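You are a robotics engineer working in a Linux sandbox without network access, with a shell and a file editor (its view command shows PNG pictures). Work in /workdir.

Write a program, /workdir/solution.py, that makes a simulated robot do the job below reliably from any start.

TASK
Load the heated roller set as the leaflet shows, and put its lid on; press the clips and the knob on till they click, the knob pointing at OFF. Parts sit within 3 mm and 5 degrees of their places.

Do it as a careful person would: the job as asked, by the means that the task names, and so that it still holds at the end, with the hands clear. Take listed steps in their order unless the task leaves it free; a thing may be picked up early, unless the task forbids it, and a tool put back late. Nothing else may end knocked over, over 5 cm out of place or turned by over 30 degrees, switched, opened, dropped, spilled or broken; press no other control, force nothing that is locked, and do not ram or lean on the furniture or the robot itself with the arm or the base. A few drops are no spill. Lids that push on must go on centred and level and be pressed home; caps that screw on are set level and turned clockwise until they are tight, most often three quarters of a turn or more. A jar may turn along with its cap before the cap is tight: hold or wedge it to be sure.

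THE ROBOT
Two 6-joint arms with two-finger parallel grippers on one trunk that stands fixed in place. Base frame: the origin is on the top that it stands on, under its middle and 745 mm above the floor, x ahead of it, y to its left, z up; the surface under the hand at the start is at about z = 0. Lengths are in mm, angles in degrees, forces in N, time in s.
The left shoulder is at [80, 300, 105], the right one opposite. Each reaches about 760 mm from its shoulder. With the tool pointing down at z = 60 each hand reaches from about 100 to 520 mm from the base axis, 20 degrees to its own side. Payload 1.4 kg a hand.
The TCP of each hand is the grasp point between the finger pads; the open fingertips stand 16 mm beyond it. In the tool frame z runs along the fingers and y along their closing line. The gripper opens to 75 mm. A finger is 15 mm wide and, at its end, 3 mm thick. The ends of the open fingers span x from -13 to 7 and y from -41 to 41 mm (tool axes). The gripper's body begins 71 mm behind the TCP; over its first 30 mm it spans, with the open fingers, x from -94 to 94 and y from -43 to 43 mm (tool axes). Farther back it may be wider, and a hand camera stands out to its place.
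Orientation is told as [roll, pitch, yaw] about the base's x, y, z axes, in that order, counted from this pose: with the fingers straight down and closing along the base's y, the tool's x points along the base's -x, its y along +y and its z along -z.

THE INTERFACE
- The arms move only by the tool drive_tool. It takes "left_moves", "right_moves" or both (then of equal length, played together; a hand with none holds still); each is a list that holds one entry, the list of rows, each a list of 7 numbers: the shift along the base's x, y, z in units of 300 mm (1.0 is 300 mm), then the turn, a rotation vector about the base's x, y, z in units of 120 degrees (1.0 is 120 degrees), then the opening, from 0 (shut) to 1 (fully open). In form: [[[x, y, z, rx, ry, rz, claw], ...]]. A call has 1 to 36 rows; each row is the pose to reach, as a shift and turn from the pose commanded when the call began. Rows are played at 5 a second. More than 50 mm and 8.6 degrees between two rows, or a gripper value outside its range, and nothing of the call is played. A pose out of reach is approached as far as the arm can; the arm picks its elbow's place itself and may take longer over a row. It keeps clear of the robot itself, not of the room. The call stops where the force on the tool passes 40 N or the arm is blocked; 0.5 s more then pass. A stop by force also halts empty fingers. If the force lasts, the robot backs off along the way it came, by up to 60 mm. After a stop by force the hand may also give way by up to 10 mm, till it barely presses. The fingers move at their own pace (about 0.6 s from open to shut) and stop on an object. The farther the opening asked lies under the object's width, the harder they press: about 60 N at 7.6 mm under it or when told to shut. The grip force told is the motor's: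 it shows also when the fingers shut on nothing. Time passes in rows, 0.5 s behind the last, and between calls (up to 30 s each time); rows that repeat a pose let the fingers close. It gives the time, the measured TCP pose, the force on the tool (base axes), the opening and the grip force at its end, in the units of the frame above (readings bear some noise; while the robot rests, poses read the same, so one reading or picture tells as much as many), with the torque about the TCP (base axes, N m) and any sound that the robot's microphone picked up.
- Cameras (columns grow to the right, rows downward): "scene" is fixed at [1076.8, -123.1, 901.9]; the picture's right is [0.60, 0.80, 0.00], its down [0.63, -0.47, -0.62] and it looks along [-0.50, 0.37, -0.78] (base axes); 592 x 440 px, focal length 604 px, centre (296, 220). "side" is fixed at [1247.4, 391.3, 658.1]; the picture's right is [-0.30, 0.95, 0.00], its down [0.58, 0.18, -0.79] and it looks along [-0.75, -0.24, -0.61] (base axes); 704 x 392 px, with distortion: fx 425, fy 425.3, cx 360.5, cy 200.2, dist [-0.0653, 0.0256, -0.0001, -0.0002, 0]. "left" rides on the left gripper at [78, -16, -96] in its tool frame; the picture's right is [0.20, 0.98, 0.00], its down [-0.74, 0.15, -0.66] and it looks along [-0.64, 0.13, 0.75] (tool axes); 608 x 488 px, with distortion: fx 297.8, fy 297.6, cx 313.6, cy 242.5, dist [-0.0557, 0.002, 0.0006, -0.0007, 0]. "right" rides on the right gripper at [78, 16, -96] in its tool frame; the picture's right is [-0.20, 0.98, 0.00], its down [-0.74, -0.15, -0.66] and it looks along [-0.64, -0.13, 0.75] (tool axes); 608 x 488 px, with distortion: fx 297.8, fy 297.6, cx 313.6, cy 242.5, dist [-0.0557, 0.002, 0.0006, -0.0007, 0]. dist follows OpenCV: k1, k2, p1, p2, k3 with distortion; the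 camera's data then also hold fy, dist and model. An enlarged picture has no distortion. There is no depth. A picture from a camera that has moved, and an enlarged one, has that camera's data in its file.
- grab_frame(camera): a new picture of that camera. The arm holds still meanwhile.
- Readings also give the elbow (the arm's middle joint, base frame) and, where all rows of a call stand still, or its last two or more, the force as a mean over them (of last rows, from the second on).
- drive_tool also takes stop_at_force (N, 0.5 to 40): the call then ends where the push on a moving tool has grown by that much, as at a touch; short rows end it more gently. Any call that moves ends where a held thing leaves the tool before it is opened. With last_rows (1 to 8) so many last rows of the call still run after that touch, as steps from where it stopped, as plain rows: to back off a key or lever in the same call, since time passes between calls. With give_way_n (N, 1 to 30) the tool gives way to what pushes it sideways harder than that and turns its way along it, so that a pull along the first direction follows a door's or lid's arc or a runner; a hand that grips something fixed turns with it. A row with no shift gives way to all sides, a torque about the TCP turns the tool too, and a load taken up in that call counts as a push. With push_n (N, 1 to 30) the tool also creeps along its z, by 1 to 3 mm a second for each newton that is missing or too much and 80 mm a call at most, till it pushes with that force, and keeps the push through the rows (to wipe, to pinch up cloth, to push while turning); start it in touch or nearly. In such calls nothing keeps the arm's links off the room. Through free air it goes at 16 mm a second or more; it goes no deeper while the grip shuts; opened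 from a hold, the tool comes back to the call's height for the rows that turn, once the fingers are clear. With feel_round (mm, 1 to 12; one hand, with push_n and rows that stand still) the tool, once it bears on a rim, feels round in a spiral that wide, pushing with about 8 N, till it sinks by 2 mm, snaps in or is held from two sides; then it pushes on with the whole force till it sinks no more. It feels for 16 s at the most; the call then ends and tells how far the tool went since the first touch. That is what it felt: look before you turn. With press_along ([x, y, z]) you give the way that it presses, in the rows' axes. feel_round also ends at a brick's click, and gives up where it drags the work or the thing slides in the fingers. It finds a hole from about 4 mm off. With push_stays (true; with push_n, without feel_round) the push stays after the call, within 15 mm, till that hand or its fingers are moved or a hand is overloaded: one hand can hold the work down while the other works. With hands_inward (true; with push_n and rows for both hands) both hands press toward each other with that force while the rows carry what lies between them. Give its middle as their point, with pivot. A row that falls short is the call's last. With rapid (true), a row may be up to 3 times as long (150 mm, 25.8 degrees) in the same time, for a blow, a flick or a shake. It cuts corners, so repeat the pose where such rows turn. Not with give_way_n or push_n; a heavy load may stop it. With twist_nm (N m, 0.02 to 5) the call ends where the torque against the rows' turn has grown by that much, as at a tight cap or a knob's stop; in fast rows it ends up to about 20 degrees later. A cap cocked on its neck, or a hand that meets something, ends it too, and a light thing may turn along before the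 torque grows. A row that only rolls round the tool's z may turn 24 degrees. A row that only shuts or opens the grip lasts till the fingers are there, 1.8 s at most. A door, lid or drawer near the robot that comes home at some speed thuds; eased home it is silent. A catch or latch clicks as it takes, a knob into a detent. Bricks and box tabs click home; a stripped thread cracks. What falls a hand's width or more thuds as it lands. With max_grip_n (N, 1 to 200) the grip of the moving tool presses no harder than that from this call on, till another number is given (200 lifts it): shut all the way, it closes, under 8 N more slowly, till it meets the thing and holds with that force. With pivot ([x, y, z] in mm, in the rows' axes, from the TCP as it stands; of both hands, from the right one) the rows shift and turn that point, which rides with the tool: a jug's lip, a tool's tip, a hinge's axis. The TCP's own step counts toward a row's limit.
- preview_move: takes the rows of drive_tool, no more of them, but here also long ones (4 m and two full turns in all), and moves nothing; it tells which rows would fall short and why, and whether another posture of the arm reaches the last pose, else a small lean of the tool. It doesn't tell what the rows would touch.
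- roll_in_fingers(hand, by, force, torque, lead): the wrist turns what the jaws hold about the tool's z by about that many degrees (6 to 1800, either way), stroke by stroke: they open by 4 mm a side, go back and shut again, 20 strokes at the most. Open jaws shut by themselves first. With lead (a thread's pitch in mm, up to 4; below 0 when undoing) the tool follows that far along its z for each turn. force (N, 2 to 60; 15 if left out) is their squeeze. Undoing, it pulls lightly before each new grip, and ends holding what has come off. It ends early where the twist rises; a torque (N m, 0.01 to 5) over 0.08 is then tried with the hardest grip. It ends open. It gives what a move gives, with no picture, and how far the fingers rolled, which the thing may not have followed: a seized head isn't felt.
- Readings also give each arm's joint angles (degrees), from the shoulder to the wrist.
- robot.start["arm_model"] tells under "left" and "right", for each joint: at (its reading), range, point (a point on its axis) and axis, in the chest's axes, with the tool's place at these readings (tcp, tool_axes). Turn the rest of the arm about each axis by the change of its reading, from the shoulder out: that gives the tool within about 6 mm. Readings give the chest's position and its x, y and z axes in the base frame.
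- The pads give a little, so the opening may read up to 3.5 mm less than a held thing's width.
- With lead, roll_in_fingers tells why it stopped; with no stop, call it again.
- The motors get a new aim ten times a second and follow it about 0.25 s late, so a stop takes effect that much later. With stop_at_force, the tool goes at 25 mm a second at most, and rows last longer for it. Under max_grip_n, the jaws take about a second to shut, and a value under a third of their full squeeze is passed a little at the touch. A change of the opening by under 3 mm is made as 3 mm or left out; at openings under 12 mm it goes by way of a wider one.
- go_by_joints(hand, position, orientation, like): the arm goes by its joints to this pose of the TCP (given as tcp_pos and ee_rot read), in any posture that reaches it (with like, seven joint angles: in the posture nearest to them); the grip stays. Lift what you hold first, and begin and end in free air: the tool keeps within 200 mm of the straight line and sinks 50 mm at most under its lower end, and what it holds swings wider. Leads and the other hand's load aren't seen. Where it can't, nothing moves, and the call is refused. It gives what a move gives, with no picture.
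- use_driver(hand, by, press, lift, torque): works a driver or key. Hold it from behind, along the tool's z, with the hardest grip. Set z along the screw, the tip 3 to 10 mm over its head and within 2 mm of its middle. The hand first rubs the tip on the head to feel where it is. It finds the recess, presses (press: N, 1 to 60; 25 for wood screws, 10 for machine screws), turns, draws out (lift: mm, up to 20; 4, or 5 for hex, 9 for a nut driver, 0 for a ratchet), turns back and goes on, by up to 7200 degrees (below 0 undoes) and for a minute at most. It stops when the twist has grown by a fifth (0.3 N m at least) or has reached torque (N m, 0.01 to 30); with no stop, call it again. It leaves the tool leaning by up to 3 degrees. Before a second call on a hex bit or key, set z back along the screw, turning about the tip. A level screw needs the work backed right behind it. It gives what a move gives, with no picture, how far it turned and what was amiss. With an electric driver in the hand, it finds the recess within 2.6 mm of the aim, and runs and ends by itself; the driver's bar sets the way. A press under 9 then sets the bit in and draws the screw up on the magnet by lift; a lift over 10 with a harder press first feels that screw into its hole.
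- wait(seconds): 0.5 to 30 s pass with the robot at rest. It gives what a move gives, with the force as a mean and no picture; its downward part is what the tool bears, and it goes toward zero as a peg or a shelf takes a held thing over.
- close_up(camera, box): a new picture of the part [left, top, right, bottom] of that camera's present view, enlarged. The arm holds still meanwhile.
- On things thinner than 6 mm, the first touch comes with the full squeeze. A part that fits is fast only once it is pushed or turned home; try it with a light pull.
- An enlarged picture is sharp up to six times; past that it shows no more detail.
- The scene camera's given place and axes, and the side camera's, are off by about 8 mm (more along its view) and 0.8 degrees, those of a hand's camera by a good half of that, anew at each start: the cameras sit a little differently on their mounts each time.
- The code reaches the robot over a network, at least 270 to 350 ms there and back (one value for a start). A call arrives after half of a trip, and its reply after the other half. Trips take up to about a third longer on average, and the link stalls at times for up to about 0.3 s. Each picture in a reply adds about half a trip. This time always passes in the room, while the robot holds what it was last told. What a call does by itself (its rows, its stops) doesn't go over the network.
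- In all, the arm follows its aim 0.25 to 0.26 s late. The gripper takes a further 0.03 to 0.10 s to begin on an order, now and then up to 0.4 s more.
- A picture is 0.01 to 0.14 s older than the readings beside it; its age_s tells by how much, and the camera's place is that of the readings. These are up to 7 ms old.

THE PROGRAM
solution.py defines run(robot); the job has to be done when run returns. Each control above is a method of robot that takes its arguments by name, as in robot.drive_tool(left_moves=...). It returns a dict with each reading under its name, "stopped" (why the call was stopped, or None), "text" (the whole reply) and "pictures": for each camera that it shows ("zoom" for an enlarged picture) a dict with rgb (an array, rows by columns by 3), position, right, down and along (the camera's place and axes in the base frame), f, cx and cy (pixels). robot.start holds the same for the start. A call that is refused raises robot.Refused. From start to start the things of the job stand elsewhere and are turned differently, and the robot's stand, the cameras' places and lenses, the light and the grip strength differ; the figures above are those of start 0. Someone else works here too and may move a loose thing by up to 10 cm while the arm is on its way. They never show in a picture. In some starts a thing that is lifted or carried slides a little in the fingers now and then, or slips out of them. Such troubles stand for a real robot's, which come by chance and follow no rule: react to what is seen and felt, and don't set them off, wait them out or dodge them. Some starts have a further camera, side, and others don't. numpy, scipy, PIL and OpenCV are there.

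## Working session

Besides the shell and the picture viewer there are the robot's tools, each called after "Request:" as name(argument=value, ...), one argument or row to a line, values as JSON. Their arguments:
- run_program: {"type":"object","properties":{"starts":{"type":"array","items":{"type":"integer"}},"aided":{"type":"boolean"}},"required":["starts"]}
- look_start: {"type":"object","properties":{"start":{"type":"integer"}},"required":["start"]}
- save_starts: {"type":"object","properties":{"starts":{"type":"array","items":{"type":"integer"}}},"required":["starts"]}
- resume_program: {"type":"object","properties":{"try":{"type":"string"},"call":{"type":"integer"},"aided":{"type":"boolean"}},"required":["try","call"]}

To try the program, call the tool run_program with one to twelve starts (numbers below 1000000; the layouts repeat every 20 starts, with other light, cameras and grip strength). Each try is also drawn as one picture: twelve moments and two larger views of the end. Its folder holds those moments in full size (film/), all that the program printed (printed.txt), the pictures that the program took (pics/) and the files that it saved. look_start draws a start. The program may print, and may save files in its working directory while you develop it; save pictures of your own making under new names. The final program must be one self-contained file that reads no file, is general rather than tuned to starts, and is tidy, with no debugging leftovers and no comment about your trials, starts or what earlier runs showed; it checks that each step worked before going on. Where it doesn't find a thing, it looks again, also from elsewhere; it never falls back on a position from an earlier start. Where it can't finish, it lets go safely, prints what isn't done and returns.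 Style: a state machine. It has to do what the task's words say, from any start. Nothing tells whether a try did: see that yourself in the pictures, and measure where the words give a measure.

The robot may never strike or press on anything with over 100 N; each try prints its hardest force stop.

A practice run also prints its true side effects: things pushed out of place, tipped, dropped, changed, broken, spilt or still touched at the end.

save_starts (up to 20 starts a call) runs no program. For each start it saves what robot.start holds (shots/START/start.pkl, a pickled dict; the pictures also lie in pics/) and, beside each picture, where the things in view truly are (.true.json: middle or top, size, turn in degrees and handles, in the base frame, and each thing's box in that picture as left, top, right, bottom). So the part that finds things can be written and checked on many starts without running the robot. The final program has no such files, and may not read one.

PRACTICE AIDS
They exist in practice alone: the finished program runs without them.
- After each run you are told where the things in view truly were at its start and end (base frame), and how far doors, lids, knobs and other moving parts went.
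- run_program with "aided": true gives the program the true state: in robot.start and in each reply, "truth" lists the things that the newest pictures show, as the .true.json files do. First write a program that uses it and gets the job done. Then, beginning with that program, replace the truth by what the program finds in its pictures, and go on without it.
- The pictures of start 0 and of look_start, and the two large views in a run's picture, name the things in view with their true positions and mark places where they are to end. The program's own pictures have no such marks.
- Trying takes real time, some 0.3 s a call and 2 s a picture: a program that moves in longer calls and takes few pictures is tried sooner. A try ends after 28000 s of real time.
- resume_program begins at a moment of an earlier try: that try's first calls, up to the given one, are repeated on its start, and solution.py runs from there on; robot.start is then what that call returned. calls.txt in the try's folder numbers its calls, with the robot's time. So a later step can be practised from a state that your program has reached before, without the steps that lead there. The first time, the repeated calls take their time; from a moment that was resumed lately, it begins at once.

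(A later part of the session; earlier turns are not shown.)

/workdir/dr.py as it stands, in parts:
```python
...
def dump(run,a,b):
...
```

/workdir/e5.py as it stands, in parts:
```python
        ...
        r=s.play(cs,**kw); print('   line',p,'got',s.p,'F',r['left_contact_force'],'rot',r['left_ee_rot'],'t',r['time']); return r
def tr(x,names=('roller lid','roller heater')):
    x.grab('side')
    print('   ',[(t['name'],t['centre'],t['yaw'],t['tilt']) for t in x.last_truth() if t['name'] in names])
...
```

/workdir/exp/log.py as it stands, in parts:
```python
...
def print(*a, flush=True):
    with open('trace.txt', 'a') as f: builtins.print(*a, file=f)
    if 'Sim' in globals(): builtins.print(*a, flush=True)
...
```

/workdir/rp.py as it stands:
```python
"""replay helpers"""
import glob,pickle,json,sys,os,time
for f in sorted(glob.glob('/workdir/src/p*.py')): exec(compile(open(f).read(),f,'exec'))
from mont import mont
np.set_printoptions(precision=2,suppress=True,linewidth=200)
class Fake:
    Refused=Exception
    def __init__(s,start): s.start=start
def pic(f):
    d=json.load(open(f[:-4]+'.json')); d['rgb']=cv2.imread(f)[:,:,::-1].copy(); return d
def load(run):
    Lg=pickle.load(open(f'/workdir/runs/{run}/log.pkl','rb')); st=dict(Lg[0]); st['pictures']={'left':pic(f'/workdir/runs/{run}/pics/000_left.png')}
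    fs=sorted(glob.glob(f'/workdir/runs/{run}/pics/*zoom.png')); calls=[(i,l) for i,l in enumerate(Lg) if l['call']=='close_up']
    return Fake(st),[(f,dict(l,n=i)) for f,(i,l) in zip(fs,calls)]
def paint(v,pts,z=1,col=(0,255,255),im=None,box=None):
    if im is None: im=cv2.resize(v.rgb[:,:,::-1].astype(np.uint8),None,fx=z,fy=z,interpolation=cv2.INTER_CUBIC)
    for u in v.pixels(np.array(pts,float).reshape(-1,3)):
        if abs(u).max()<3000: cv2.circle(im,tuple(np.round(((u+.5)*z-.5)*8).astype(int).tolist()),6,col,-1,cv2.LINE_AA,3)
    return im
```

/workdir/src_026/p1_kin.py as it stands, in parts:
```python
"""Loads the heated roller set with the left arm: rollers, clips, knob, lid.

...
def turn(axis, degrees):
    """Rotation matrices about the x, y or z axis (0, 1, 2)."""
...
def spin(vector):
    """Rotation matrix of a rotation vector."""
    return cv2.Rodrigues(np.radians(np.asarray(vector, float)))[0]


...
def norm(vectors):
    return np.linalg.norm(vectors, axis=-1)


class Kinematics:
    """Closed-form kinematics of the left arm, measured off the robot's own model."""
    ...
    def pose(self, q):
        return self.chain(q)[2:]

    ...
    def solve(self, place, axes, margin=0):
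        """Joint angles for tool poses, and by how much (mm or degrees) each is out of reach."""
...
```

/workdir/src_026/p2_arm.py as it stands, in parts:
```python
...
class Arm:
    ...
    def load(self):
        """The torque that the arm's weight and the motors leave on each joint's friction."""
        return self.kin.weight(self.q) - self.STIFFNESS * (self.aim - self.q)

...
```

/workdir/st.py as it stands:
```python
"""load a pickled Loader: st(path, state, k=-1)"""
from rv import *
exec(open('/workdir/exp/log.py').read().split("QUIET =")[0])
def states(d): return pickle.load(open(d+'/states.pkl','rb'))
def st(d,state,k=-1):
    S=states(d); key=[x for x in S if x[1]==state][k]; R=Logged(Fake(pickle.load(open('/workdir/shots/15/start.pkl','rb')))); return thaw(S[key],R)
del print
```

```bash
cd /workdir && cat > h3.py <<'EOF'
from st import *
import glob
D=[]
for run in sorted(glob.glob('runs/02[56]_start*')):
    try: L=pickle.load(open(f'{run}/log.pkl','rb'))
    except Exception: continue
    kin=Kinematics(L[0]); p=R=None; q0=None
    for i,l in enumerate(L):
        if l['call']=='go_by_joints':
            p=np.array(l['args']['position']); R=Rotation.from_euler('xyz',l['args']['orientation'],degrees=True).as_matrix()@turn(1,180).T
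        elif l['call']=='drive_tool' and p is not None:
            T=np.array(l['args']['left_moves'][0]); c0=kin.solve(p,R)[0]; cs=np.array([kin.solve(p+300*r[:3],spin(120*r[3:6])@R)[0] for r in T])
            r=T[-1]; p=p+300*r[:3]; R=spin(120*r[3:6])@R
            q=np.array(l['left_joint angles'])[kin.USED]
            if l['stopped'] or 'out of reach' in l['text']: p=None
            elif q0 is not None and len(T)>=5: D.append((run[5:],i,len(T),q0,c0,cs[-2],cs[-1],q))
        if 'left_joint angles' in l: q0=np.array(l['left_joint angles'])[kin.USED]
pickle.dump(D,open('/tmp/h3.pkl','wb'))
for d in D:
    if d[2]==5 and d[3][2]<40: print(d[0],d[1],'q0',d[3][1:4],'c0-q0',(d[4]-d[3])[1:4],'slide-q0',(d[5]-d[3])[1:4],'dq',(d[7]-d[3])[1:4], 'side',(d[5]-d[3])[[0,4,5]])
EOF
timeout 400 python3 h3.py | tail -70 | cut -c1-170
```

```text
026_start46 522 q0 [77.3 23.3 -1.4] c0-q0 [-0.5 -0.3 -0. ] slide-q0 [-3.6 -0.1 -1.3] dq [-2.1  2.4 -1.6] side [ 0.   1.7 -0.1]
026_start46 523 q0 [75.2 25.7 -3. ] c0-q0 [ 1.3 -2.5  1.4] slide-q0 [ 3.1 -0.1 -1.5] dq [ 0.1  1.4 -1.3] side [ 0.1 -1.6 -0.1]
026_start48 42 q0 [53.3 34.2 37.5] c0-q0 [-0.1 -0.8  0.1] slide-q0 [ 2.2 -0.4 -0. ] dq [0.5 0.  0. ] side [-0.  -1.7 -1.2]
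026_start48 43 q0 [53.8 34.2 37.5] c0-q0 [-0.4 -0.4 -0. ] slide-q0 [-2.5 -0.2 -1.6] dq [-0.3  0.7 -0.4] side [-0. -0.  1.]
026_start48 44 q0 [53.5 34.9 37.1] c0-q0 [-0.2 -0.9  0.1] slide-q0 [-2.6 -0.2 -1.6] dq [0. 0. 0.] side [-0.  -0.   0.8]
026_start48 45 q0 [53.5 34.9 37.1] c0-q0 [-0.5 -0.2 -0.3] slide-q0 [-2.9 -0.2 -1.9] dq [-1.   1.3 -1.3] side [ 0.  -0.   0.9]
026_start48 46 q0 [52.5 36.2 35.8] c0-q0 [ 0.4 -1.5  0.9] slide-q0 [ 2.  -0.2 -0. ] dq [ 0.2 -1.5  0.4] side [ 0.   0.  -1.2]
026_start48 145 q0 [53.3 31.8 43.6] c0-q0 [-1.   0.3 -0.8] slide-q0 [-0.4 -0.1 -2.1] dq [-0.1  0.9 -0.3] side [-0.1 -1.7  1.1]
026_start48 146 q0 [53.2 32.7 43.3] c0-q0 [-0.3 -1.  -0.1] slide-q0 [-2.7 -0.  -2.4] dq [ 0.   0.7 -0.8] side [ 0. -0. -1.]
026_start48 147 q0 [53.2 33.4 42.5] c0-q0 [-0.7 -0.7  0. ] slide-q0 [-3.2 -0.1 -2. ] dq [-0.8  0.7 -0.6] side [-0.1 -0.1  1.1]
026_start48 148 q0 [52.4 34.1 41.9] c0-q0 [-0.3 -0.8  0.2] slide-q0 [-0.5 -0.1 -1.8] dq [-0.1  0.4 -0.1] side [-0.1 -0.1 -1.2]
026_start48 149 q0 [52.3 34.5 41.8] c0-q0 [-0.4 -0.5 -0.1] slide-q0 [-2.8 -0.1 -2. ] dq [ 0.  -0.5  0. ] side [-0.   1.4 -0.1]
026_start48 150 q0 [52.3 34.  41.8] c0-q0 [-0.6  0.4 -0.4] slide-q0 [ 2.5 -0.  -0.3] dq [ 0.4  0.3 -0.1] side [-0.1 -0.1 -1.4]
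026_start48 155 q0 [54.4 28.6 45.8] c0-q0 [-0.8  0.5 -0.8] slide-q0 [ 2.1  0.  -0.3] dq [0.1 0.7 0. ] side [-0.1 -0.1  1.6]
026_start48 156 q0 [54.5 29.3 45.8] c0-q0 [-0.2 -0.7 -0.3] slide-q0 [-0.4  0.1 -2.6] dq [ 0.  -0.7 -1.1] side [-0.  -1.6 -0.1]
026_start48 157 q0 [54.5 28.6 44.7] c0-q0 [-0.4  0.8  0.2] slide-q0 [2.4 0.1 2.3] dq [0.5 0.7 0.5] side [-0.  -1.8 -0.1]
026_start48 158 q0 [55.  29.3 45.2] c0-q0 [-0.5 -0.6  0.2] slide-q0 [-3.3  0.  -0.1] dq [-0.2 -1.   0.2] side [ 0.  -0.1 -1.4]
026_start48 159 q0 [54.8 28.3 45.4] c0-q0 [-0.7  1.  -0.3] slide-q0 [-0.5  1.5 -0.1] dq [ 0.2  1.6 -0.7] side [-0.  -0.2 -1.3]
026_start48 182 q0 [51.6 35.4 41.5] c0-q0 [-0.8 -0.1 -0.6] slide-q0 [-0.3 -0.3 -2.2] dq [ 0.  -0.8 -0.2] side [-0.1 -0.2  1.2]
026_start48 183 q0 [51.6 34.6 41.3] c0-q0 [-0.3  0.5 -0.3] slide-q0 [ 2.3 -0.1  1.8] dq [0.1 0.7 0.5] side [-0.  -1.6  0. ]
026_start48 184 q0 [51.7 35.3 41.8] c0-q0 [-0.1 -0.8 -0.4] slide-q0 [-0.3 -0.2 -2.5] dq [ 0.1  0.5 -0.9] side [-0.1 -0.1 -0. ]
026_start48 185 q0 [51.8 35.8 40.9] c0-q0 [-0.4 -0.7  0. ] slide-q0 [-3.  -0.1 -1.9] dq [-1.2  0.7 -1. ] side [ 0.  -0.1  1. ]
026_start48 186 q0 [50.6 36.5 39.9] c0-q0 [ 0.5 -0.8  0.7] slide-q0 [ 2.5 -0.2  1.9] dq [0.5 0.  0.4] side [ 0.  -0.  -1.1]
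026_start48 187 q0 [51.1 36.5 40.3] c0-q0 [-0.2 -0.2 -0.1] slide-q0 [ 2.8 -0.1 -0.1] dq [ 1.5 -0.5  0. ] side [-0.  -0.1 -1.2]
026_start48 538 q0 [74.5 26.  -5.6] c0-q0 [-0.1  0.7  0.3] slide-q0 [ 2.7 -0.2  2.4] dq [0.2 1.4 0.2] side [0.  1.5 0.1]
026_start48 539 q0 [74.7 27.4 -5.4] c0-q0 [ 0.1 -1.6  0.9] slide-q0 [-0.3 -0.2 -1.8] dq [ 0.1  0.7 -1.2] side [-0.  -0.1 -1. ]
026_start48 540 q0 [74.8 28.1 -6.6] c0-q0 [-0.4 -0.9  0.8] slide-q0 [-3.2 -0.2  0.3] dq [-0.3  0.5 -0.2] side [-0.  -0.   0.1]
026_start49 486 q0 [69.2 30.7 -6.1] c0-q0 [0.1 0.7 1.1] slide-q0 [-0.3  2.7  1.8] dq [0.2 1.3 0.9] side [-0.  -1.8  1.1]
026_start51 46 q0 [54.9 32.4 37.5] c0-q0 [-0.3  0.3 -0.6] slide-q0 [ 2.8 -0.6 -0.1] dq [ 1.1 -1.1  0.6] side [ 0.2 -1.2  1.3]
026_start51 47 q0 [56.  31.3 38.1] c0-q0 [-0.5  0.5 -0.7] slide-q0 [ 2.1 -0.5 -0.1] dq [ 0.   0.7 -0.3] side [0.1 0.  1.6]
026_start51 48 q0 [56.  32.  37.8] c0-q0 [ 0.  -1.2  0.2] slide-q0 [-0.2 -0.5 -0.1] dq [ 0.3 -0.8  0.4] side [ 0.1 -0.  -2.3]
026_start51 49 q0 [56.3 31.2 38.2] c0-q0 [-0.5  0.3 -0.5] slide-q0 [-0.1 -0.5  1.2] dq [-0.1  0.2  0.3] side [0.1 0.  1.2]
026_start51 50 q0 [56.2 31.4 38.5] c0-q0 [ 0.  -0.7 -0.3] slide-q0 [-0.1 -0.5 -1.6] dq [ 0.2 -0.4  0.3] side [ 0.1 -0.  -1.6]
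026_start51 72 q0 [52.6 37.8 32. ] c0-q0 [-0.6  1.2 -1. ] slide-q0 [ 2.8 -0.7  1.7] dq [ 1.4 -0.7  1.2] side [ 0.1  1.5 -1.6]
026_start51 73 q0 [54.  37.1 33.2] c0-q0 [-0.7  0.  -0.8] slide-q0 [-2.6 -0.5 -0.5] dq [-0.2  0.2 -0.1] side [0.1 0.  1.2]
026_start51 74 q0 [53.8 37.3 33.1] c0-q0 [-0.3 -0.7 -0.4] slide-q0 [-0.3 -0.6 -0.5] dq [-0.1  0.1  0. ] side [ 0.   1.3 -0.1]
026_start51 75 q0 [53.7 37.4 33.1] c0-q0 [-0.2 -0.7 -0.5] slide-q0 [ 2.5 -0.6 -0.5] dq [ 0.7 -0.3  0.1] side [ 0.1 -0.  -0.1]
026_start51 93 q0 [52.9 39.3 30.6] c0-q0 [-0.9  0.7 -0.8] slide-q0 [-0.6 -0.5  1.4] dq [ 0.2 -1.3  1.6] side [ 0.   0.1 -1.2]
026_start51 94 q0 [53.1 38.  32.2] c0-q0 [-0.8  0.8 -1.4] slide-q0 [ 2.5 -0.6  0.7] dq [ 1.7 -1.5  1. ] side [-0.   0.1  1.1]
026_start51 95 q0 [54.8 36.5 33.2] c0-q0 [-1.9  0.9 -1.4] slide-q0 [ 2.  -0.7  0.8] dq [ 1.2 -2.4  0.6] side [ 0.1 -1.2  0. ]
026_start51 104 q0 [56.2 32.  37. ] c0-q0 [-2.2  0.9 -1.4] slide-q0 [-3.5 -0.7  0.8] dq [-0.2 -1.8  1. ] side [ 0.1  2.  -1.5]
026_start51 105 q0 [56.  30.2 38. ] c0-q0 [-0.8  1.1 -1.3] slide-q0 [ 2.6 -0.6  1. ] dq [ 1.6 -0.8  0.8] side [0.  0.  1.1]
026_start51 106 q0 [57.6 29.4 38.8] c0-q0 [-1.6  0.2 -0.9] slide-q0 [-3.7 -0.6 -0.6] dq [ 0.  -1.1  0.1] side [ 0.1  0.1 -0. ]
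026_start51 107 q0 [57.6 28.3 38.9] c0-q0 [-1.3  0.5 -0.7] slide-q0 [ 1.7 -0.6  1.3] dq [ 1.4 -2.8  1.6] side [ 0.1  0.1 -1.2]
026_start51 108 q0 [59.  25.5 40.5] c0-q0 [-2.2  2.2 -1.4] slide-q0 [-1.  -0.5  1.4] dq [ 0.8 -2.1  1.8] side [-0.  -0.  -0.1]
026_start51 109 q0 [59.8 23.4 42.3] c0-q0 [-1.8  1.6 -1.5] slide-q0 [ 2.3 -0.5  0.9] dq [-0.4  1.4 -0.4] side [ 0.1  0.1 -1. ]
026_start51 202 q0 [52.1 37.3 37.5] c0-q0 [-0.8  0.3 -0.4] slide-q0 [ 2.4 -0.6  0.2] dq [ 0.7 -0.2  0.2] side [-1. -0. -0.]
026_start51 203 q0 [52.8 37.1 37.7] c0-q0 [-0.6 -0.4 -0. ] slide-q0 [-2.9 -0.6  0.1] dq [ 0.1 -0.4  0.2] side [ 0.  -0.   0.9]
026_start51 204 q0 [52.9 36.7 37.9] c0-q0 [-0.7 -0.2 -0.1] slide-q0 [-3.2 -0.5  0.1] dq [ 0.1 -1.   0.4] side [-0.  -1.5  0. ]
026_start51 205 q0 [53.  35.7 38.3] c0-q0 [-0.8  0.5 -0.3] slide-q0 [ 2.1 -0.5  1.7] dq [ 0.8 -0.2  0.6] side [-0.  -0.   0.1]
026_start51 206 q0 [53.8 35.5 38.9] c0-q0 [-1.3 -0.3 -0. ] slide-q0 [-3.8 -0.5  0.1] dq [-1.1 -0.8  0.3] side [-0.  -0.   1.1]
026_start51 212 q0 [52.4 34.3 39.2] c0-q0 [-0.5  1.1 -0.5] slide-q0 [ 3.2 -0.6  1.7] dq [ 2.2 -1.8  1.4] side [ 0.   1.5 -1.1]
026_start51 213 q0 [54.6 32.5 40.6] c0-q0 [-1.4  1.2 -0.7] slide-q0 [-0.7 -0.5  1.2] dq [-0.3  0.1  0.3] side [-0.  -0.   1.2]
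026_start51 214 q0 [54.3 32.6 40.9] c0-q0 [-0.4 -0.6 -0. ] slide-q0 [ 1.9 -0.5 -0. ] dq [-0.4  1.1 -0.5] side [-0.  -0.   0.1]
026_start51 215 q0 [53.9 33.7 40.4] c0-q0 [-0.1 -1.6  0.5] slide-q0 [ 2.3 -0.5 -1.2] dq [ 0.   0.7 -0.7] side [-0.   1.3 -1.1]
026_start51 216 q0 [53.9 34.4 39.7] c0-q0 [-0.3 -1.2  0.4] slide-q0 [-3.2 -0.6  0. ] dq [-0.6 -0.1  0. ] side [-0.1 -0.1 -1.2]
026_start51 217 q0 [53.3 34.3 39.7] c0-q0 [ 0.1 -0.5  0. ] slide-q0 [ 3.5 -0.5  0. ] dq [ 3.1 -1.8  0.8] side [-0.1 -0.1 -1. ]
026_start51 559 q0 [79.2 21.9 -6.7] c0-q0 [-2.2  0.8  0.8] slide-q0 [-4.3 -0.3  3.2] dq [-1.5  0.3  1.7] side [-0.  -1.2 -0. ]
026_start51 561 q0 [79.5 23.7 -6. ] c0-q0 [-0.8 -1.   0.2] slide-q0 [-3.7 -0.4 -0. ] dq [-0.6 -0.9 -0.2] side [ 0.1 -1.3  0. ]
026_start51 562 q0 [78.9 22.8 -6.2] c0-q0 [-0.6  0.5  0.2] slide-q0 [-0.2 -0.3  1.9] dq [ 0.5 -0.9  0.7] side [ 0.  -1.4  0. ]
026_start51 573 q0 [78.6 21.3 -8.5] c0-q0 [-2.   3.5 -1.2] slide-q0 [-3.1 -0.4  3.4] dq [-3.   3.6  0.6] side [ 0. -0. -1.]
026_start51 574 q0 [75.6 24.9 -7.9] c0-q0 [ 2.5 -4.   1.5] slide-q0 [ 3.6 -0.4 -2.7] dq [ 1.   1.9 -2. ] side [0.  1.5 0.9]
026_start51 576 q0 [ 77.2  27.6 -10.3] c0-q0 [ 1.3 -2.8  0.8] slide-q0 [ 3.  -0.4 -2.9] dq [-0.7  2.9 -2.7] side [ 0.  -0.   1.1]
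026_start51 577 q0 [ 76.5  30.5 -13. ] c0-q0 [ 1.2 -3.3  1.2] slide-q0 [ 3.9 -3.4  0.2] dq [ 2.3 -4.6  1.9] side [-0.   1.3  0.1]
026_start51 578 q0 [ 78.8  25.9 -11.1] c0-q0 [-1.2  2.4 -1.7] slide-q0 [-3.1 -0.2  2.1] dq [-0.8  0.7  0.5] side [0.  0.  1.1]
026_start51 595 q0 [51.8 29.8 53.2] c0-q0 [ 0.3 -2.   1.8] slide-q0 [ 0.1 -0.4  0.1] dq [ 0.2 -0.4  0.1] side [0.  0.  0.1]
026_start51 641 q0 [52.1 28.8 54.2] c0-q0 [-0.  -1.   0.7] slide-q0 [-0.  -0.2 -0. ] dq [ 0.2 -0.3  0.2] side [-0.  0.  0.]
026_start51 667 q0 [51.9 26.7 54.8] c0-q0 [0.3 0.6 0.4] slide-q0 [-0.1 -0.2 -0. ] dq [0. 0. 0.] side [-0. -0.  0.]
026_start51 673 q0 [52.2 30.  53.7] c0-q0 [-0.  -2.7  1.4] slide-q0 [-0.1 -0.3 -0.1] dq [-0.5  1.2 -0.5] side [0.  0.  0.1]
026_start51 699 q0 [52.7 25.5 55.2] c0-q0 [-0.5  1.5  0. ] slide-q0 [-2.4 -0.3 -0.1] dq [ 0.9 -1.4  0.9] side [-0. -0.  0.]
```

```bash
cd /workdir && cat > h4.py <<'EOF'
import pickle,numpy as np
np.set_printoptions(precision=2,suppress=True,linewidth=170)
D=pickle.load(open('/tmp/h3.pkl','rb'))
for lo,hi in ((15,31),(31,40),(40,55),(55,90),(90,150)):
    S=[d for d in D if d[2]==5 and lo<d[3][2]<=hi and abs(d[5]-d[3]-(d[6]-d[3]))[2]<.3 and abs(d[5]-d[3])[2]<.8]
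    A=np.array([np.r_[(d[5]-d[3])[[0,1,3,4,5]],abs(d[5]-d[3])[[1,3,4,5]],(d[4]-d[3])[1:4],1] for d in S]); y=np.array([(d[7]-d[3])[2] for d in S])
    c,res,_,_=np.linalg.lstsq(A,y,rcond=None); r=y-A@c
    se=r.std()*np.sqrt(np.diag(np.linalg.pinv(A.T@A)))
    print(lo,hi,len(S),'sd %.2f -> %.2f'%(y.std(),r.std())); print('   ',c); print('   ',se)
EOF
python3 h4.py
```

```text
15 31 85 sd 1.64 -> 1.51
    [ 0.98 -0.06 -0.1   0.22  0.17 -0.07  0.24 -0.26  0.25 -0.2  -0.16  0.12 -0.29]
    [1.36 0.1  0.14 0.17 0.24 0.15 0.19 0.27 0.33 0.39 0.28 0.35 0.48]
31 40 132 sd 0.86 -> 0.72
    [ 0.75 -0.02 -0.2   0.05  0.07 -0.08  0.03 -0.24 -0.06 -0.3   0.27  0.97  0.22]
    [0.42 0.04 0.07 0.07 0.07 0.06 0.09 0.11 0.13 0.22 0.2  0.27 0.26]
40 55 995 sd 0.26 -> 0.25
    [ 0.01 -0.   -0.02 -0.01 -0.01  0.02  0.01  0.   -0.01  0.06 -0.03  0.05  0.02]
    [0.05 0.   0.01 0.01 0.01 0.01 0.01 0.01 0.02 0.03 0.02 0.03 0.03]
55 90 861 sd 0.11 -> 0.11
    [-0.01  0.   -0.01  0.   -0.01  0.   -0.    0.   -0.01 -0.02 -0.02  0.03  0.01]
    [0.01 0.   0.   0.   0.   0.   0.01 0.01 0.01 0.01 0.01 0.01 0.01]
90 150 498 sd 0.11 -> 0.09
    [ 0.01  0.   -0.02 -0.    0.   -0.05 -0.   -0.   -0.   -0.07 -0.02  0.02  0.03]
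    [0.01 0.   0.   0.   0.   0.01 0.   0.   0.   0.01 0.02 0.01 0.01]
```

```bash
cd /workdir && cat > h5.py <<'EOF'
from st import *
import glob
np.set_printoptions(precision=2,suppress=True,linewidth=170)
D=[];P=[]
for run in sorted(glob.glob('runs/026_start*')):
    L=pickle.load(open(f'{run}/log.pkl','rb')); kin=Kinematics(L[0]); last=None
    for i,l in enumerate(L):
        if 'left_joint angles' not in l: continue
        q=np.array(l['left_joint angles'])[kin.USED]; p=np.array(l['left_tcp_pos'])
        if l['call']=='drive_tool' and last is not None and len(l['args']['left_moves'][0])==1 and norm(l['args']['left_moves'][0][0][:6])<1e-9 and (l['left_gripper_width']>last[2] or l['left_gripper_width']<1):
            way=turn(2,-q[0]); D.append((q[2],*(q-last[0]),*((p-last[1])@way)))
        last=(q,p,l['left_gripper_width'])
        P.append((q[2],*((kin.pose(q)[0]-p)@turn(2,-q[0]))))
D=np.array(D);P=np.array(P)
for lo,hi in ((10,31),(31,40),(40,55),(55,90),(90,150)):
    m=(D[:,0]>lo)&(D[:,0]<=hi); print(lo,hi,m.sum(),'mad dq',1.5*np.median(abs(D[m,1:7]),0),'dp',1.5*np.median(abs(D[m,7:]),0),'fk-tcp',P[(P[:,0]>lo)&(P[:,0]<=hi),1:].std(0))
print(D[D[:,0]<36][:40])
print([k for k in L[3]],[k for k in L[2]])
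EOF
timeout 300 python3 h5.py
```

```text
10 31 26 mad dq [0.   0.3  0.68 0.45 0.   0.  ] dp [0.35 0.31 0.75] fk-tcp [0.22 0.38 0.46]
31 40 0 mad dq [nan nan nan nan nan nan] dp [nan nan nan] fk-tcp [0.21 0.36 0.41]
40 55 22 mad dq [0. 0. 0. 0. 0. 0.] dp [0.08 0.19 0.15] fk-tcp [0.21 0.32 0.36]
55 90 199 mad dq [0. 0. 0. 0. 0. 0.] dp [0.07 0.29 0.15] fk-tcp [0.23 0.28 0.32]
90 150 44 mad dq [0. 0. 0. 0. 0. 0.] dp [0.07 0.21 0.15] fk-tcp [0.23 0.23 0.28]
[[19.5   0.    0.5  -1.7   0.6  -0.1   0.    0.86 -0.87  6.2 ]
 [20.3   0.   -0.4   0.8  -0.4  -0.1   0.   -0.2  -0.03 -0.2 ]
 [21.5   0.1  -0.3   0.5  -0.4  -0.1   0.    0.09 -1.71  0.9 ]
 [21.5   0.1   0.1   0.   -0.2   0.    0.    0.26 -0.36 -0.4 ]
 [ 6.1   0.   -0.2   0.3  -0.3   0.1   0.    0.2   0.03  0.4 ]
 [ 6.7   0.   -0.2   0.6  -0.4   0.    0.    0.46  0.27  0.5 ]
 [21.5   0.1  -0.4   0.7  -0.4   0.1   0.   -0.18 -0.84 -0.1 ]
 [23.8   0.   -0.6   0.5  -0.3   0.    0.   -0.17 -0.23  3.5 ]
 [21.9   0.1   0.   -0.1   0.1   0.1  -0.1   0.08  0.11 -0.2 ]
 [21.9   0.    0.1   0.    0.    0.    0.    0.    0.   -0.2 ]
 [25.5   0.1   0.5  -0.3  -0.7   0.    0.    0.93 -0.76 -0.9 ]
 [25.9   0.    0.1   0.4   0.    0.    0.   -0.44  0.23 -4.4 ]
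 [24.7   0.   -0.1   0.3  -0.1   0.    0.1  -0.1  -0.02 -1.8 ]
 [23.9   0.   -0.7  -0.8   0.4   0.    0.    0.24 -0.27 15.3 ]
 [20.7   0.    0.   -1.2   0.3   0.    0.    0.65  0.4   8.3 ]
 [28.1   0.   -0.2  -0.3  -0.5  -0.2   0.1   0.37 -0.45  7.5 ]
 [27.7   0.    0.2  -0.4   0.2   0.    0.    0.23 -0.17  0.2 ]
 [21.4   0.   -0.4  -2.6   0.1   0.    0.    2.33 -0.13 21.3 ]
 [24.8   0.    0.    0.6  -1.    0.    0.    0.62  0.52 -0.7 ]
 [24.8   0.    0.    0.    0.    0.    0.   -0.06 -0.21  0.  ]
 [30.1   0.    0.    0.    0.    0.1   0.   -0.04  0.2   0.  ]
 [23.3   0.   -0.7   1.4  -0.7   0.1   0.   -0.41  0.04  0.2 ]
 [24.6   0.   -0.6   1.3  -0.7   0.    0.   -0.71 -0.01  0.1 ]
 [26.8   0.1  -0.1   0.2  -0.2   0.1   0.   -0.02  0.1   0.5 ]
 [27.4  -0.1  -0.3   0.6  -0.4   0.    0.   -0.23  0.17  0.  ]
 [22.2   0.    0.1  -0.3   0.2   0.    0.   -0.1  -0.02  0.2 ]
 [29.8   0.   -0.7   1.4  -0.6   0.    0.   -1.23  0.13 -0.6 ]
 [28.8   0.   -0.1   0.2  -0.1   0.    0.   -0.26 -0.34 -0.5 ]]
['stopped', 'text', 'time', 'left_tcp_pos', 'left_ee_rot', 'left_contact_force', 'left_moment', 'left_gripper_width', 'left_finger_force', 'left_joint angles', 'left_elbow', 'right_tcp_pos', 'right_ee_rot', 'right_contact_force', 'right_moment', 'right_gripper_width', 'right_finger_force', 'right_joint angles', 'right_elbow', "left joints allow a turn about the tool's z of", 'chest position', 'chest axes', 'truth', 'call', 'args'] ['stopped', 'text', 'time', 'left_tcp_pos', 'left_ee_rot', 'left_contact_force', 'left_moment', 'left_gripper_width', 'left_finger_force', 'left_joint angles', 'left_elbow', 'right_tcp_pos', 'right_ee_rot', 'right_contact_force', 'right_moment', 'right_gripper_width', 'right_finger_force', 'right_joint angles', 'right_elbow', 'chest position', 'chest axes',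 'truth', 'call', 'args']
numpy/_core/fromnumeric.py:3860: RuntimeWarning: Mean of empty slice.
  return _methods._mean(a, axis=axis, dtype=dtype,
numpy/_core/_methods.py:136: RuntimeWarning: invalid value encountered in divide
  ret = um.true_divide(
```

```bash
cd /workdir && cat > h6.py <<'EOF'
from st import *
import glob
for run in sorted(glob.glob('runs/02[56]_start*'),key=lambda r:int(r.split('start')[1])%20):
    try: L=pickle.load(open(f'{run}/log.pkl','rb'))
    except Exception: continue
    kin=Kinematics(L[0]); looks=[(i,l) for i,l in enumerate(L) if 'x' in l]
    if len(looks)<25: continue
    i,l=looks[24]; T={}
    for m in L[:i+1]:
        for t in m.get('truth',[]): T[t['name']]=t
    h=[t for n,t in T.items() if 'heat' in n and 'lid' not in n and 'roller' not in n.replace('roller set','').replace('roller heater','')]; lid=[t for n,t in T.items() if 'lid' in n]
    if not h: print(list(T)); break
    d=np.array(lid[0]['centre'][:2])-h[0]['centre'][:2]; p=l['x'][33:35]+d
    print(run[5:],int(run.split('start')[1])%20,'heater',l['x'][33:36],'truth',h[0]['centre'][:2],'lid-heater',d,'r %.1f'%norm(p-kin.base[:2]))
EOF
timeout 400 python3 h6.py
```

```text
026_start40 0 heater [542.3 121.6   1.3] truth [552.0, 121.0] lid-heater [275.  45.] r 769.0
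026_start41 1 heater [552.3 136.4  -0. ] truth [553.0, 137.0] lid-heater [276.  38.] r 778.4
026_start42 2 heater [545.1 122.7   0.2] truth [548.0, 119.0] lid-heater [275.  40.] r 772.4
026_start43 3 heater [547.7 120.4   0.7] truth [549.0, 124.0] lid-heater [274.  44.] r 773.7
026_start44 4 heater [545.1 120.3   2.8] truth [553.0, 117.0] lid-heater [274.  50.] r 769.9
026_start45 5 heater [546.  130.8  -0.5] truth [544.0, 125.0] lid-heater [276.  37.] r 773.5
026_start46 6 heater [545.7 120.7  -2. ] truth [546.0, 123.0] lid-heater [276.  31.] r 776.1
026_start48 8 heater [542.9 127.4  -0.9] truth [547.0, 131.0] lid-heater [276.  35.] r 771.2
025_start28 8 heater [521.2 150.5  -0.4] truth [527.0, 154.0] lid-heater [296.  12.] r 769.7
025_start29 9 heater [533.9 117.3  -1.6] truth [543.0, 128.0] lid-heater [276.  35.] r 764.3
026_start49 9 heater [534.8 117.1  -1.4] truth [543.0, 128.0] lid-heater [276.  35.] r 765.1
026_start50 10 heater [551.7 116.6   0.1] truth [554.0, 125.0] lid-heater [274.  44.] r 778.2
025_start30 10 heater [552.9 117.2   0.2] truth [554.0, 125.0] lid-heater [274.  44.] r 779.5
025_start31 11 heater [561.6 130.4  -1.6] truth [552.0, 132.0] lid-heater [276.  32.] r 789.6
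026_start51 11 heater [562.1 131.7  -1.5] truth [552.0, 132.0] lid-heater [276.  32.] r 790.1
025_start32 12 heater [547.8 117.7   0.8] truth [548.0, 119.0] lid-heater [275.  43.] r 775.6
025_start33 13 heater [566.6 122.7  -0.1] truth [575.0, 124.0] lid-heater [250.  58.] r 765.9
025_start34 14 heater [563.6 149.4   1. ] truth [550.0, 142.0] lid-heater [275.  40.] r 786.3
025_start35 15 heater [538.7 129.4  -0.7] truth [550.0, 142.0] lid-heater [275.  40.] r 764.9
025_start36 16 heater [557.6 142.8   0.3] truth [550.0, 142.0] lid-heater [275.  40.] r 781.3
025_start37 17 heater [545.1 141.5   0.1] truth [550.0, 142.0] lid-heater [275.  40.] r 769.5
025_start38 18 heater [543.9 144.9   0.2] truth [550.0, 142.0] lid-heater [275.  40.] r 767.5
025_start39 19 heater [544.8 138.7  -0.1] truth [550.0, 142.0] lid-heater [275.  40.] r 769.4
```

```bash
cd /workdir
ls exp; cat mk.sh mocks.sh; cat sim.py | head -120
```

```text
e10.py
e11.py
e8.py
e9.py
log.py
#!/bin/sh
# mk.sh [experiment files]: builds solution.py from the parts
cd /workdir && cat src/p*.py "$@" > solution.py
#!/bin/sh
# mocks.sh starts... : runs the mock, two at a time; output in /tmp/m_N.txt
for s in "$@"; do echo $s; done | xargs -P 2 -I{} sh -c 'OMP_NUM_THREADS=1 OPENBLAS_NUM_THREADS=1 DRY=/tmp/dry{} timeout 500 python3 sim.py {} exp/log.py $PATCH > /tmp/m_{}.txt 2>&1'
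for s in "$@"; do echo "== $s set_downs $(grep -c '] set_down' /tmp/m_$s.txt) touches $(grep -c 'SIM touch' /tmp/m_$s.txt) $(grep '^stretch' /tmp/m_$s.txt | cut -c8-13,25- | tr '\n' ' ' | sed 's/\(\.[0-9]\)[0-9]*/\1/g')"; tail -2 /tmp/m_$s.txt | cut -c1-250; done
"""rough offline mock: python3 sim.py START [exp files]"""
from rp import *
COL=[(120,70,170),(235,100,140),(50,170,165)]
DRY=os.environ.get('DRY','/tmp/dry')
class Refused(Exception): pass
class Sim:
    Refused=Refused
    def __init__(s,n):
        s.start=pickle.load(open(f'/workdir/shots/{n}/start.pkl','rb')); s.rng=np.random.default_rng(n); s.t=0; s.pics=0; s.calls=0
        s.arm=Arm(s); s.kin=s.arm.kin; s.q=s.arm.q.copy(); s.aim=s.q.copy(); s.cmd=Pose(*s.kin.pose(s.q)); s.width=75.
        s.H=Heater(); s.C=Calibration(s.kin,s.start,s.H); sd=np.sqrt(np.diag(s.C.cov)); sd[24:30]=0; s.C.x=s.C.x+0.7*sd*s.rng.normal(size=36)
        T=[t for f in glob.glob(f'/workdir/shots/{n}/pics/*.true.json') for t in json.load(open(f))['things']]
        h=[t for t in T if 'heater' in t['name']][0]; s.C.x[33:]=[*h['centre'][:2],wrap(h['yaw']-180)]; s.H.move_to(Pose([*h['centre'][:2],0],turn(2,wrap(h['yaw']-180))))
        s.parts=[]; s.H.place[0]+=float(os.environ.get('DX',0)); s.C.x[33]=s.H.place[0]
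        def add(p,x,y,a=0): p.move_to(s.H@Pose([x,y,MAT],turn(2,a))); s.parts.append(p)
        for i in range(3):
            for j in range(4): add(Roller((i+j)%3),-205-66*i,-58+66*j)
        for i in range(4): add(Clip(),-60+60*i,145,(-5,6,-8,5)[i])
        add(Knob(),-125,145,-40)
        if 'Lid' in globals(): add(Lid(),275,40,90)
        s.hand=Hand(); s.held=None; s.fixed=False; s.push=0; s.sound=''; s.worst=99
    def true(s):
        s.load=s.kin.weight(s.q)-Arm.STIFFNESS*(s.aim-s.q); s.hand.move_to(s.C.tool(s.q,s.load))
        if s.held and s.fixed:
            d=(s.hand@s.held.hold).place-s.held.place; d[2]=0
            if isinstance(s.held,Roller):
                for t in [s.H]+[t for t in s.parts if t.place[2]>45]: t.place=t.place+d
                s.C.x[33:35]+=d[:2]
        elif s.held: s.held.move_to(s.hand@s.held.hold)
    def step(s,aim,lag=True):
        s.aim,aim=aim,aim-s.push-(Arm.LAG_ROWS*(aim-s.aim) if lag else 0); g=Arm.FRICTION_PER_LOAD*abs(s.kin.weight(s.q)); q=np.clip(s.q,aim-Arm.FRICTION[0]-g,aim+Arm.FRICTION[1]+g)
        s.q=q+(abs(q-s.q)>.03)*np.minimum(Arm.SCATTER*.5,abs(q-s.q))*s.rng.normal(size=6); s.true()
        sp=s.hand.spheres(s.width); P=s.hand.world(sp[:,:3])
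        for t in [s.H]+s.parts:
            if t is not s.held:
                d=(t.distances(P)-sp[:,3]).min()
                if d<-1 and d<s.worst-1: print('   SIM touch',getattr(t,'name','heater'),t.place,round(d,1),'call',s.calls); s.worst=d
    def rep(s):
        s.calls+=1; d={k:v for k,v in s.start.items() if k!='pictures'}; p,R=s.kin.pose(s.q); s.worst=99
        d.update({'left_tcp_pos':list(np.round(p,1)),'left_joint angles':list(np.round(np.insert(s.q,2,0),1)),'time':s.t,'text':'','heard':s.sound,'left_gripper_width':s.width,'stopped':None}); s.sound=''; return d
    def grip(s,w):
        if s.held and w>s.width+1:
            p=s.held; s.held=None; l=s.H.local(p.place); seats=np.vstack([Heater.POSTS.reshape(-1,3),Heater.SLOTS,Heater.SPINDLE,[38,0,51]]); k=norm((seats-l)[:,:2]).argmin()
            print('   SIM released',p.name,'off',l-seats[k],'tilt %.1f'%np.degrees(np.arccos(p.axes[2,2])),'yaw %.1f'%bearing(s.H.axes.T@p.axes[:,0]),'t %.0f'%s.t)
            if isinstance(p,Lid) and l[2]<70 and norm((seats[-1]-l)[:2])<20: p.move_to(s.H@Pose([*l[:2],51.2 if abs(seats[-1]-l)[:2].max()<3.2 else 57.5],s.H.axes.T@turn(2,bearing(p.axes[:,0]))))
            elif norm((seats[k]-l)[:2])<4 and not isinstance(p,Lid): p.move_to(s.H@Pose(seats[k]))
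            else: p.move_to(Pose(p.place*[1,1,0]+((113.2 if l[2]>104 else 96) if isinstance(p,Lid) and l[2]>80 else MAT)*Z,turn(2,bearing(p.axes[:,0]))))
        if not s.held and w<s.width:
            for p in s.parts:
                if p.distances(s.hand.world([[0,0,k] for k in (0,5,10,15)])).min()<0 and w<p.width:
                    s.held=p; s.fixed=p.place[2]>45 and not isinstance(p,Lid); p.attach(s.hand); y=p.hold.world([0,0,p.GRASP[2]])[1]; p.hold.place[1]-=y; print('   SIM grasp',p.name,s.H.local(p.place),'side %.1f'%y,'lean %.0f'%np.degrees(np.arccos(-s.hand.axes[2,2])),'heading %.0f'%bearing(s.hand.axes[:,2]))
        s.width=max(w,s.held.width-1.5 if s.held else 0)
    def drive_tool(s,left_moves,**k):
        r=np.array(left_moves[0]); assert 1<=len(r)<=36; pr=np.zeros(7); c0=s.cmd
        for w in r:
            assert norm(w[:3]-pr[:3])*300<=50 and norm(spin_of(spin(w[3:6]*120)@spin(pr[3:6]*120).T))<=8.6 and 0<=w[6]<=1; pr=w
            s.cmd=Pose(c0.place+w[:3]*300,spin(w[3:6]*120)@c0.axes); s.grip(w[6]*75); s.step(s.kin.solve(s.cmd.place,s.cmd.axes)[0])
        s.t+=len(r)*.2+.85; return s.rep()
    def go_by_joints(s,hand,position,orientation,**k):
        s.cmd=Pose(position,Rotation.from_euler('xyz',orientation,degrees=True).as_matrix()@turn(1,180)); s.step(s.kin.solve(s.cmd.place,s.cmd.axes)[0],False); s.t+=1.5; return s.rep()
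    def grab_frame(s,camera): return s.rep()
    def wait(s,seconds): s.t+=seconds; return s.rep()
    def close_up(s,camera,box):
        s.true(); s.pics+=1; s.t+=.5; K=2
        F,CX,CY=(262.7,313.9,242.3) if box[2]-box[0]>600 else (lambda z:(297.8*z,(313.6-box[0])*z,(242.5-box[1])*z))(608/(box[2]-box[0]))
        v=View(dict(rgb=np.zeros((486*K,608*K,3)),f=F*K,cx=CX*K,cy=CY*K),s.q,s.load,s.width); s.C.place_view(v); im=np.full((486*K,608*K,3),(130,133,140),np.uint8)
        def hull(P,c):
            P=np.array(P,float).reshape(-1,3); z=(P-v.place)@v.axes[:,2]
            if z.max()<12: return
            if z.min()<10:
                a,b=P[z>=10],P[z<10]; za,zb=z[z>=10],z[z<10]; P=np.vstack([a,(a[:,None]+(b-a[:,None])*((za[:,None]-10)/(za[:,None]-zb))[...,None]).reshape(-1,3)])
            cv2.fillConvexPoly(im,cv2.convexHull(np.int32(np.round(v.pixels(P)*4))),tuple(int(x) for x in c),shift=2)
        def cyl(t,c,r,z0,z1,col): hull(t.world(np.vstack([circle(np.array([c[0],c[1],z]),r,40,0)[:,:3] for z in (z0,z1)])),col)
        def bx(t,x,y,z,col): hull(t.world(np.array(list(product(x,y,z)))),col)
        bx(s.H,(-155,155),(-95,95),(9,51),(225,220,205)); bx(s.H,(-70,146),(-83,83),(51,51),(160,162,170)); cyl(s.H,Heater.SPINDLE,8.3,51.4,51.4,(90,90,95)); items=[]
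        for size in range(3):
            for p in Heater.POSTS[size]:
                cyl(s.H,p,Heater.RING_RADII[size],51.2,51.2,COL[size])
                if not any(norm(t.place-s.H.world(p))<1 for t in s.parts): items.append((s.H.world(p),lambda p=p,size=size:cyl(s.H,p,Heater.POST_RADII[size],51,95,(190,185,180))))
        def draw(t):
            if isinstance(t,Roller):
                c=np.array(COL[t.colour]); cyl(t,(0,0),t.radius,0,4,c*.7); cyl(t,(0,0),t.radius-1.2,4,58,c*.7); cyl(t,(0,0),t.radius,58,62,c*.7)
                if t.local(v.place)[2]>62: cyl(t,(0,0),t.radius,62,62,c); cyl(t,(0,0),3,62,62,(250,250,250))
            elif isinstance(t,Clip):
                for k in (-1,1):
                    for pc in ([(5,0),(10.4,0),(10.4,9),(8.5,17),(3.2,17),(3.2,4)],[(8.5,17),(8.25,36),(6,36),(2,22.4),(2,17.5)],[(-2,17.5),(2,17.5),(2,22.4),(-2,22.4)]): hull(t.world([[x*k,y,z] for x,z in pc for y in (-12,12)]),(30,30,32))
            elif isinstance(t,Knob): cyl(t,(0,0),13.2,0,16.8,(60,60,62)); bx(t,(1.3,13),(-1.3,1.3),(16.8,16.8),(230,230,230))
            else:
                old=im.copy(); hull(t.world(t.BODY_SHAPE),(150,110,190)); im[:]=cv2.addWeighted(old,.6,im,.4,0); cyl(t,(0,0),10.4,72,90,(90,50,130)); hull(t.world(t.HEAD_SHAPE),(110,65,160))
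        items+=[(t.place,lambda t=t:draw(t)) for t in s.parts]
        for _,f in sorted(items,key=lambda i:-norm((i[0]-v.place)[:2])): f()
        for o in s.hand.outlines(s.width): hull(o,(45,43,42))
        im=cv2.resize(im,(608,486),interpolation=cv2.INTER_AREA); im=np.clip(im+s.rng.normal(0,2,im.shape),0,255).astype(np.uint8); cv2.imwrite(DRY+'/%03d.png'%s.pics,im[:,:,::-1])
        p,R=s.kin.pose(s.q); A=R@s.C.mount_axes; s.calls+=1
        return dict(stopped=None,text='',pictures=dict(zoom=dict(rgb=im,f=F,cx=CX,cy=CY,position=list(p+R@s.C.mount_place),right=A[:,0],down=A[:,1],along=A[:,2])))
_follow=Arm.follow
def follow(self,path,push=0*Z,learn=False):
    s=getattr(self.robot,'r',self.robot)
    if push[2]<-20: s.sound='snap'
    keep=self.payload; self.payload=0; r=_follow(self,path,0*Z,learn); self.payload=keep; return r
Arm.follow=follow
if __name__=='__main__':
    os.makedirs(DRY,exist_ok=True); sim=Sim(int(sys.argv[1]))
    for f in sys.argv[2:]: exec(compile(open(f).read(),f,'exec'))
    _look2=Pilot.look
    def look2(self):
        v=_look2(self); a=[t for t in self.things if isinstance(t,Lid)]
        if a and os.environ.get('SKIP'): print('      lid error before look (heater frame)',self.heater.local(a[0].place)-sim.H.local(sim.parts[-1].place))
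        return v
    Pilot.look=look2
    if os.environ.get('SKIP'):
        n=int(os.environ['SKIP']); _init=Loader.calibrate
        def init(self):
            _init(self); done=self.jobs[:n]; del self.jobs[:n]
            for j in done:
                p=j.make(); p.move_to(self.heater@j.seat); p.attach(self.heater); self.things.append(p)
                t=[t for t in sim.parts if t.name==j.name and t.place[2]<20][0]; t.move_to(sim.H@j.seat)
            return self.search
        Loader.calibrate=init
    os.chdir(DRY); t0=time.process_time(); run(sim); print('sim time %.0f pics %d calls %d cpu %.0f'%(sim.t,sim.pics,sim.calls,time.process_time()-t0))
```

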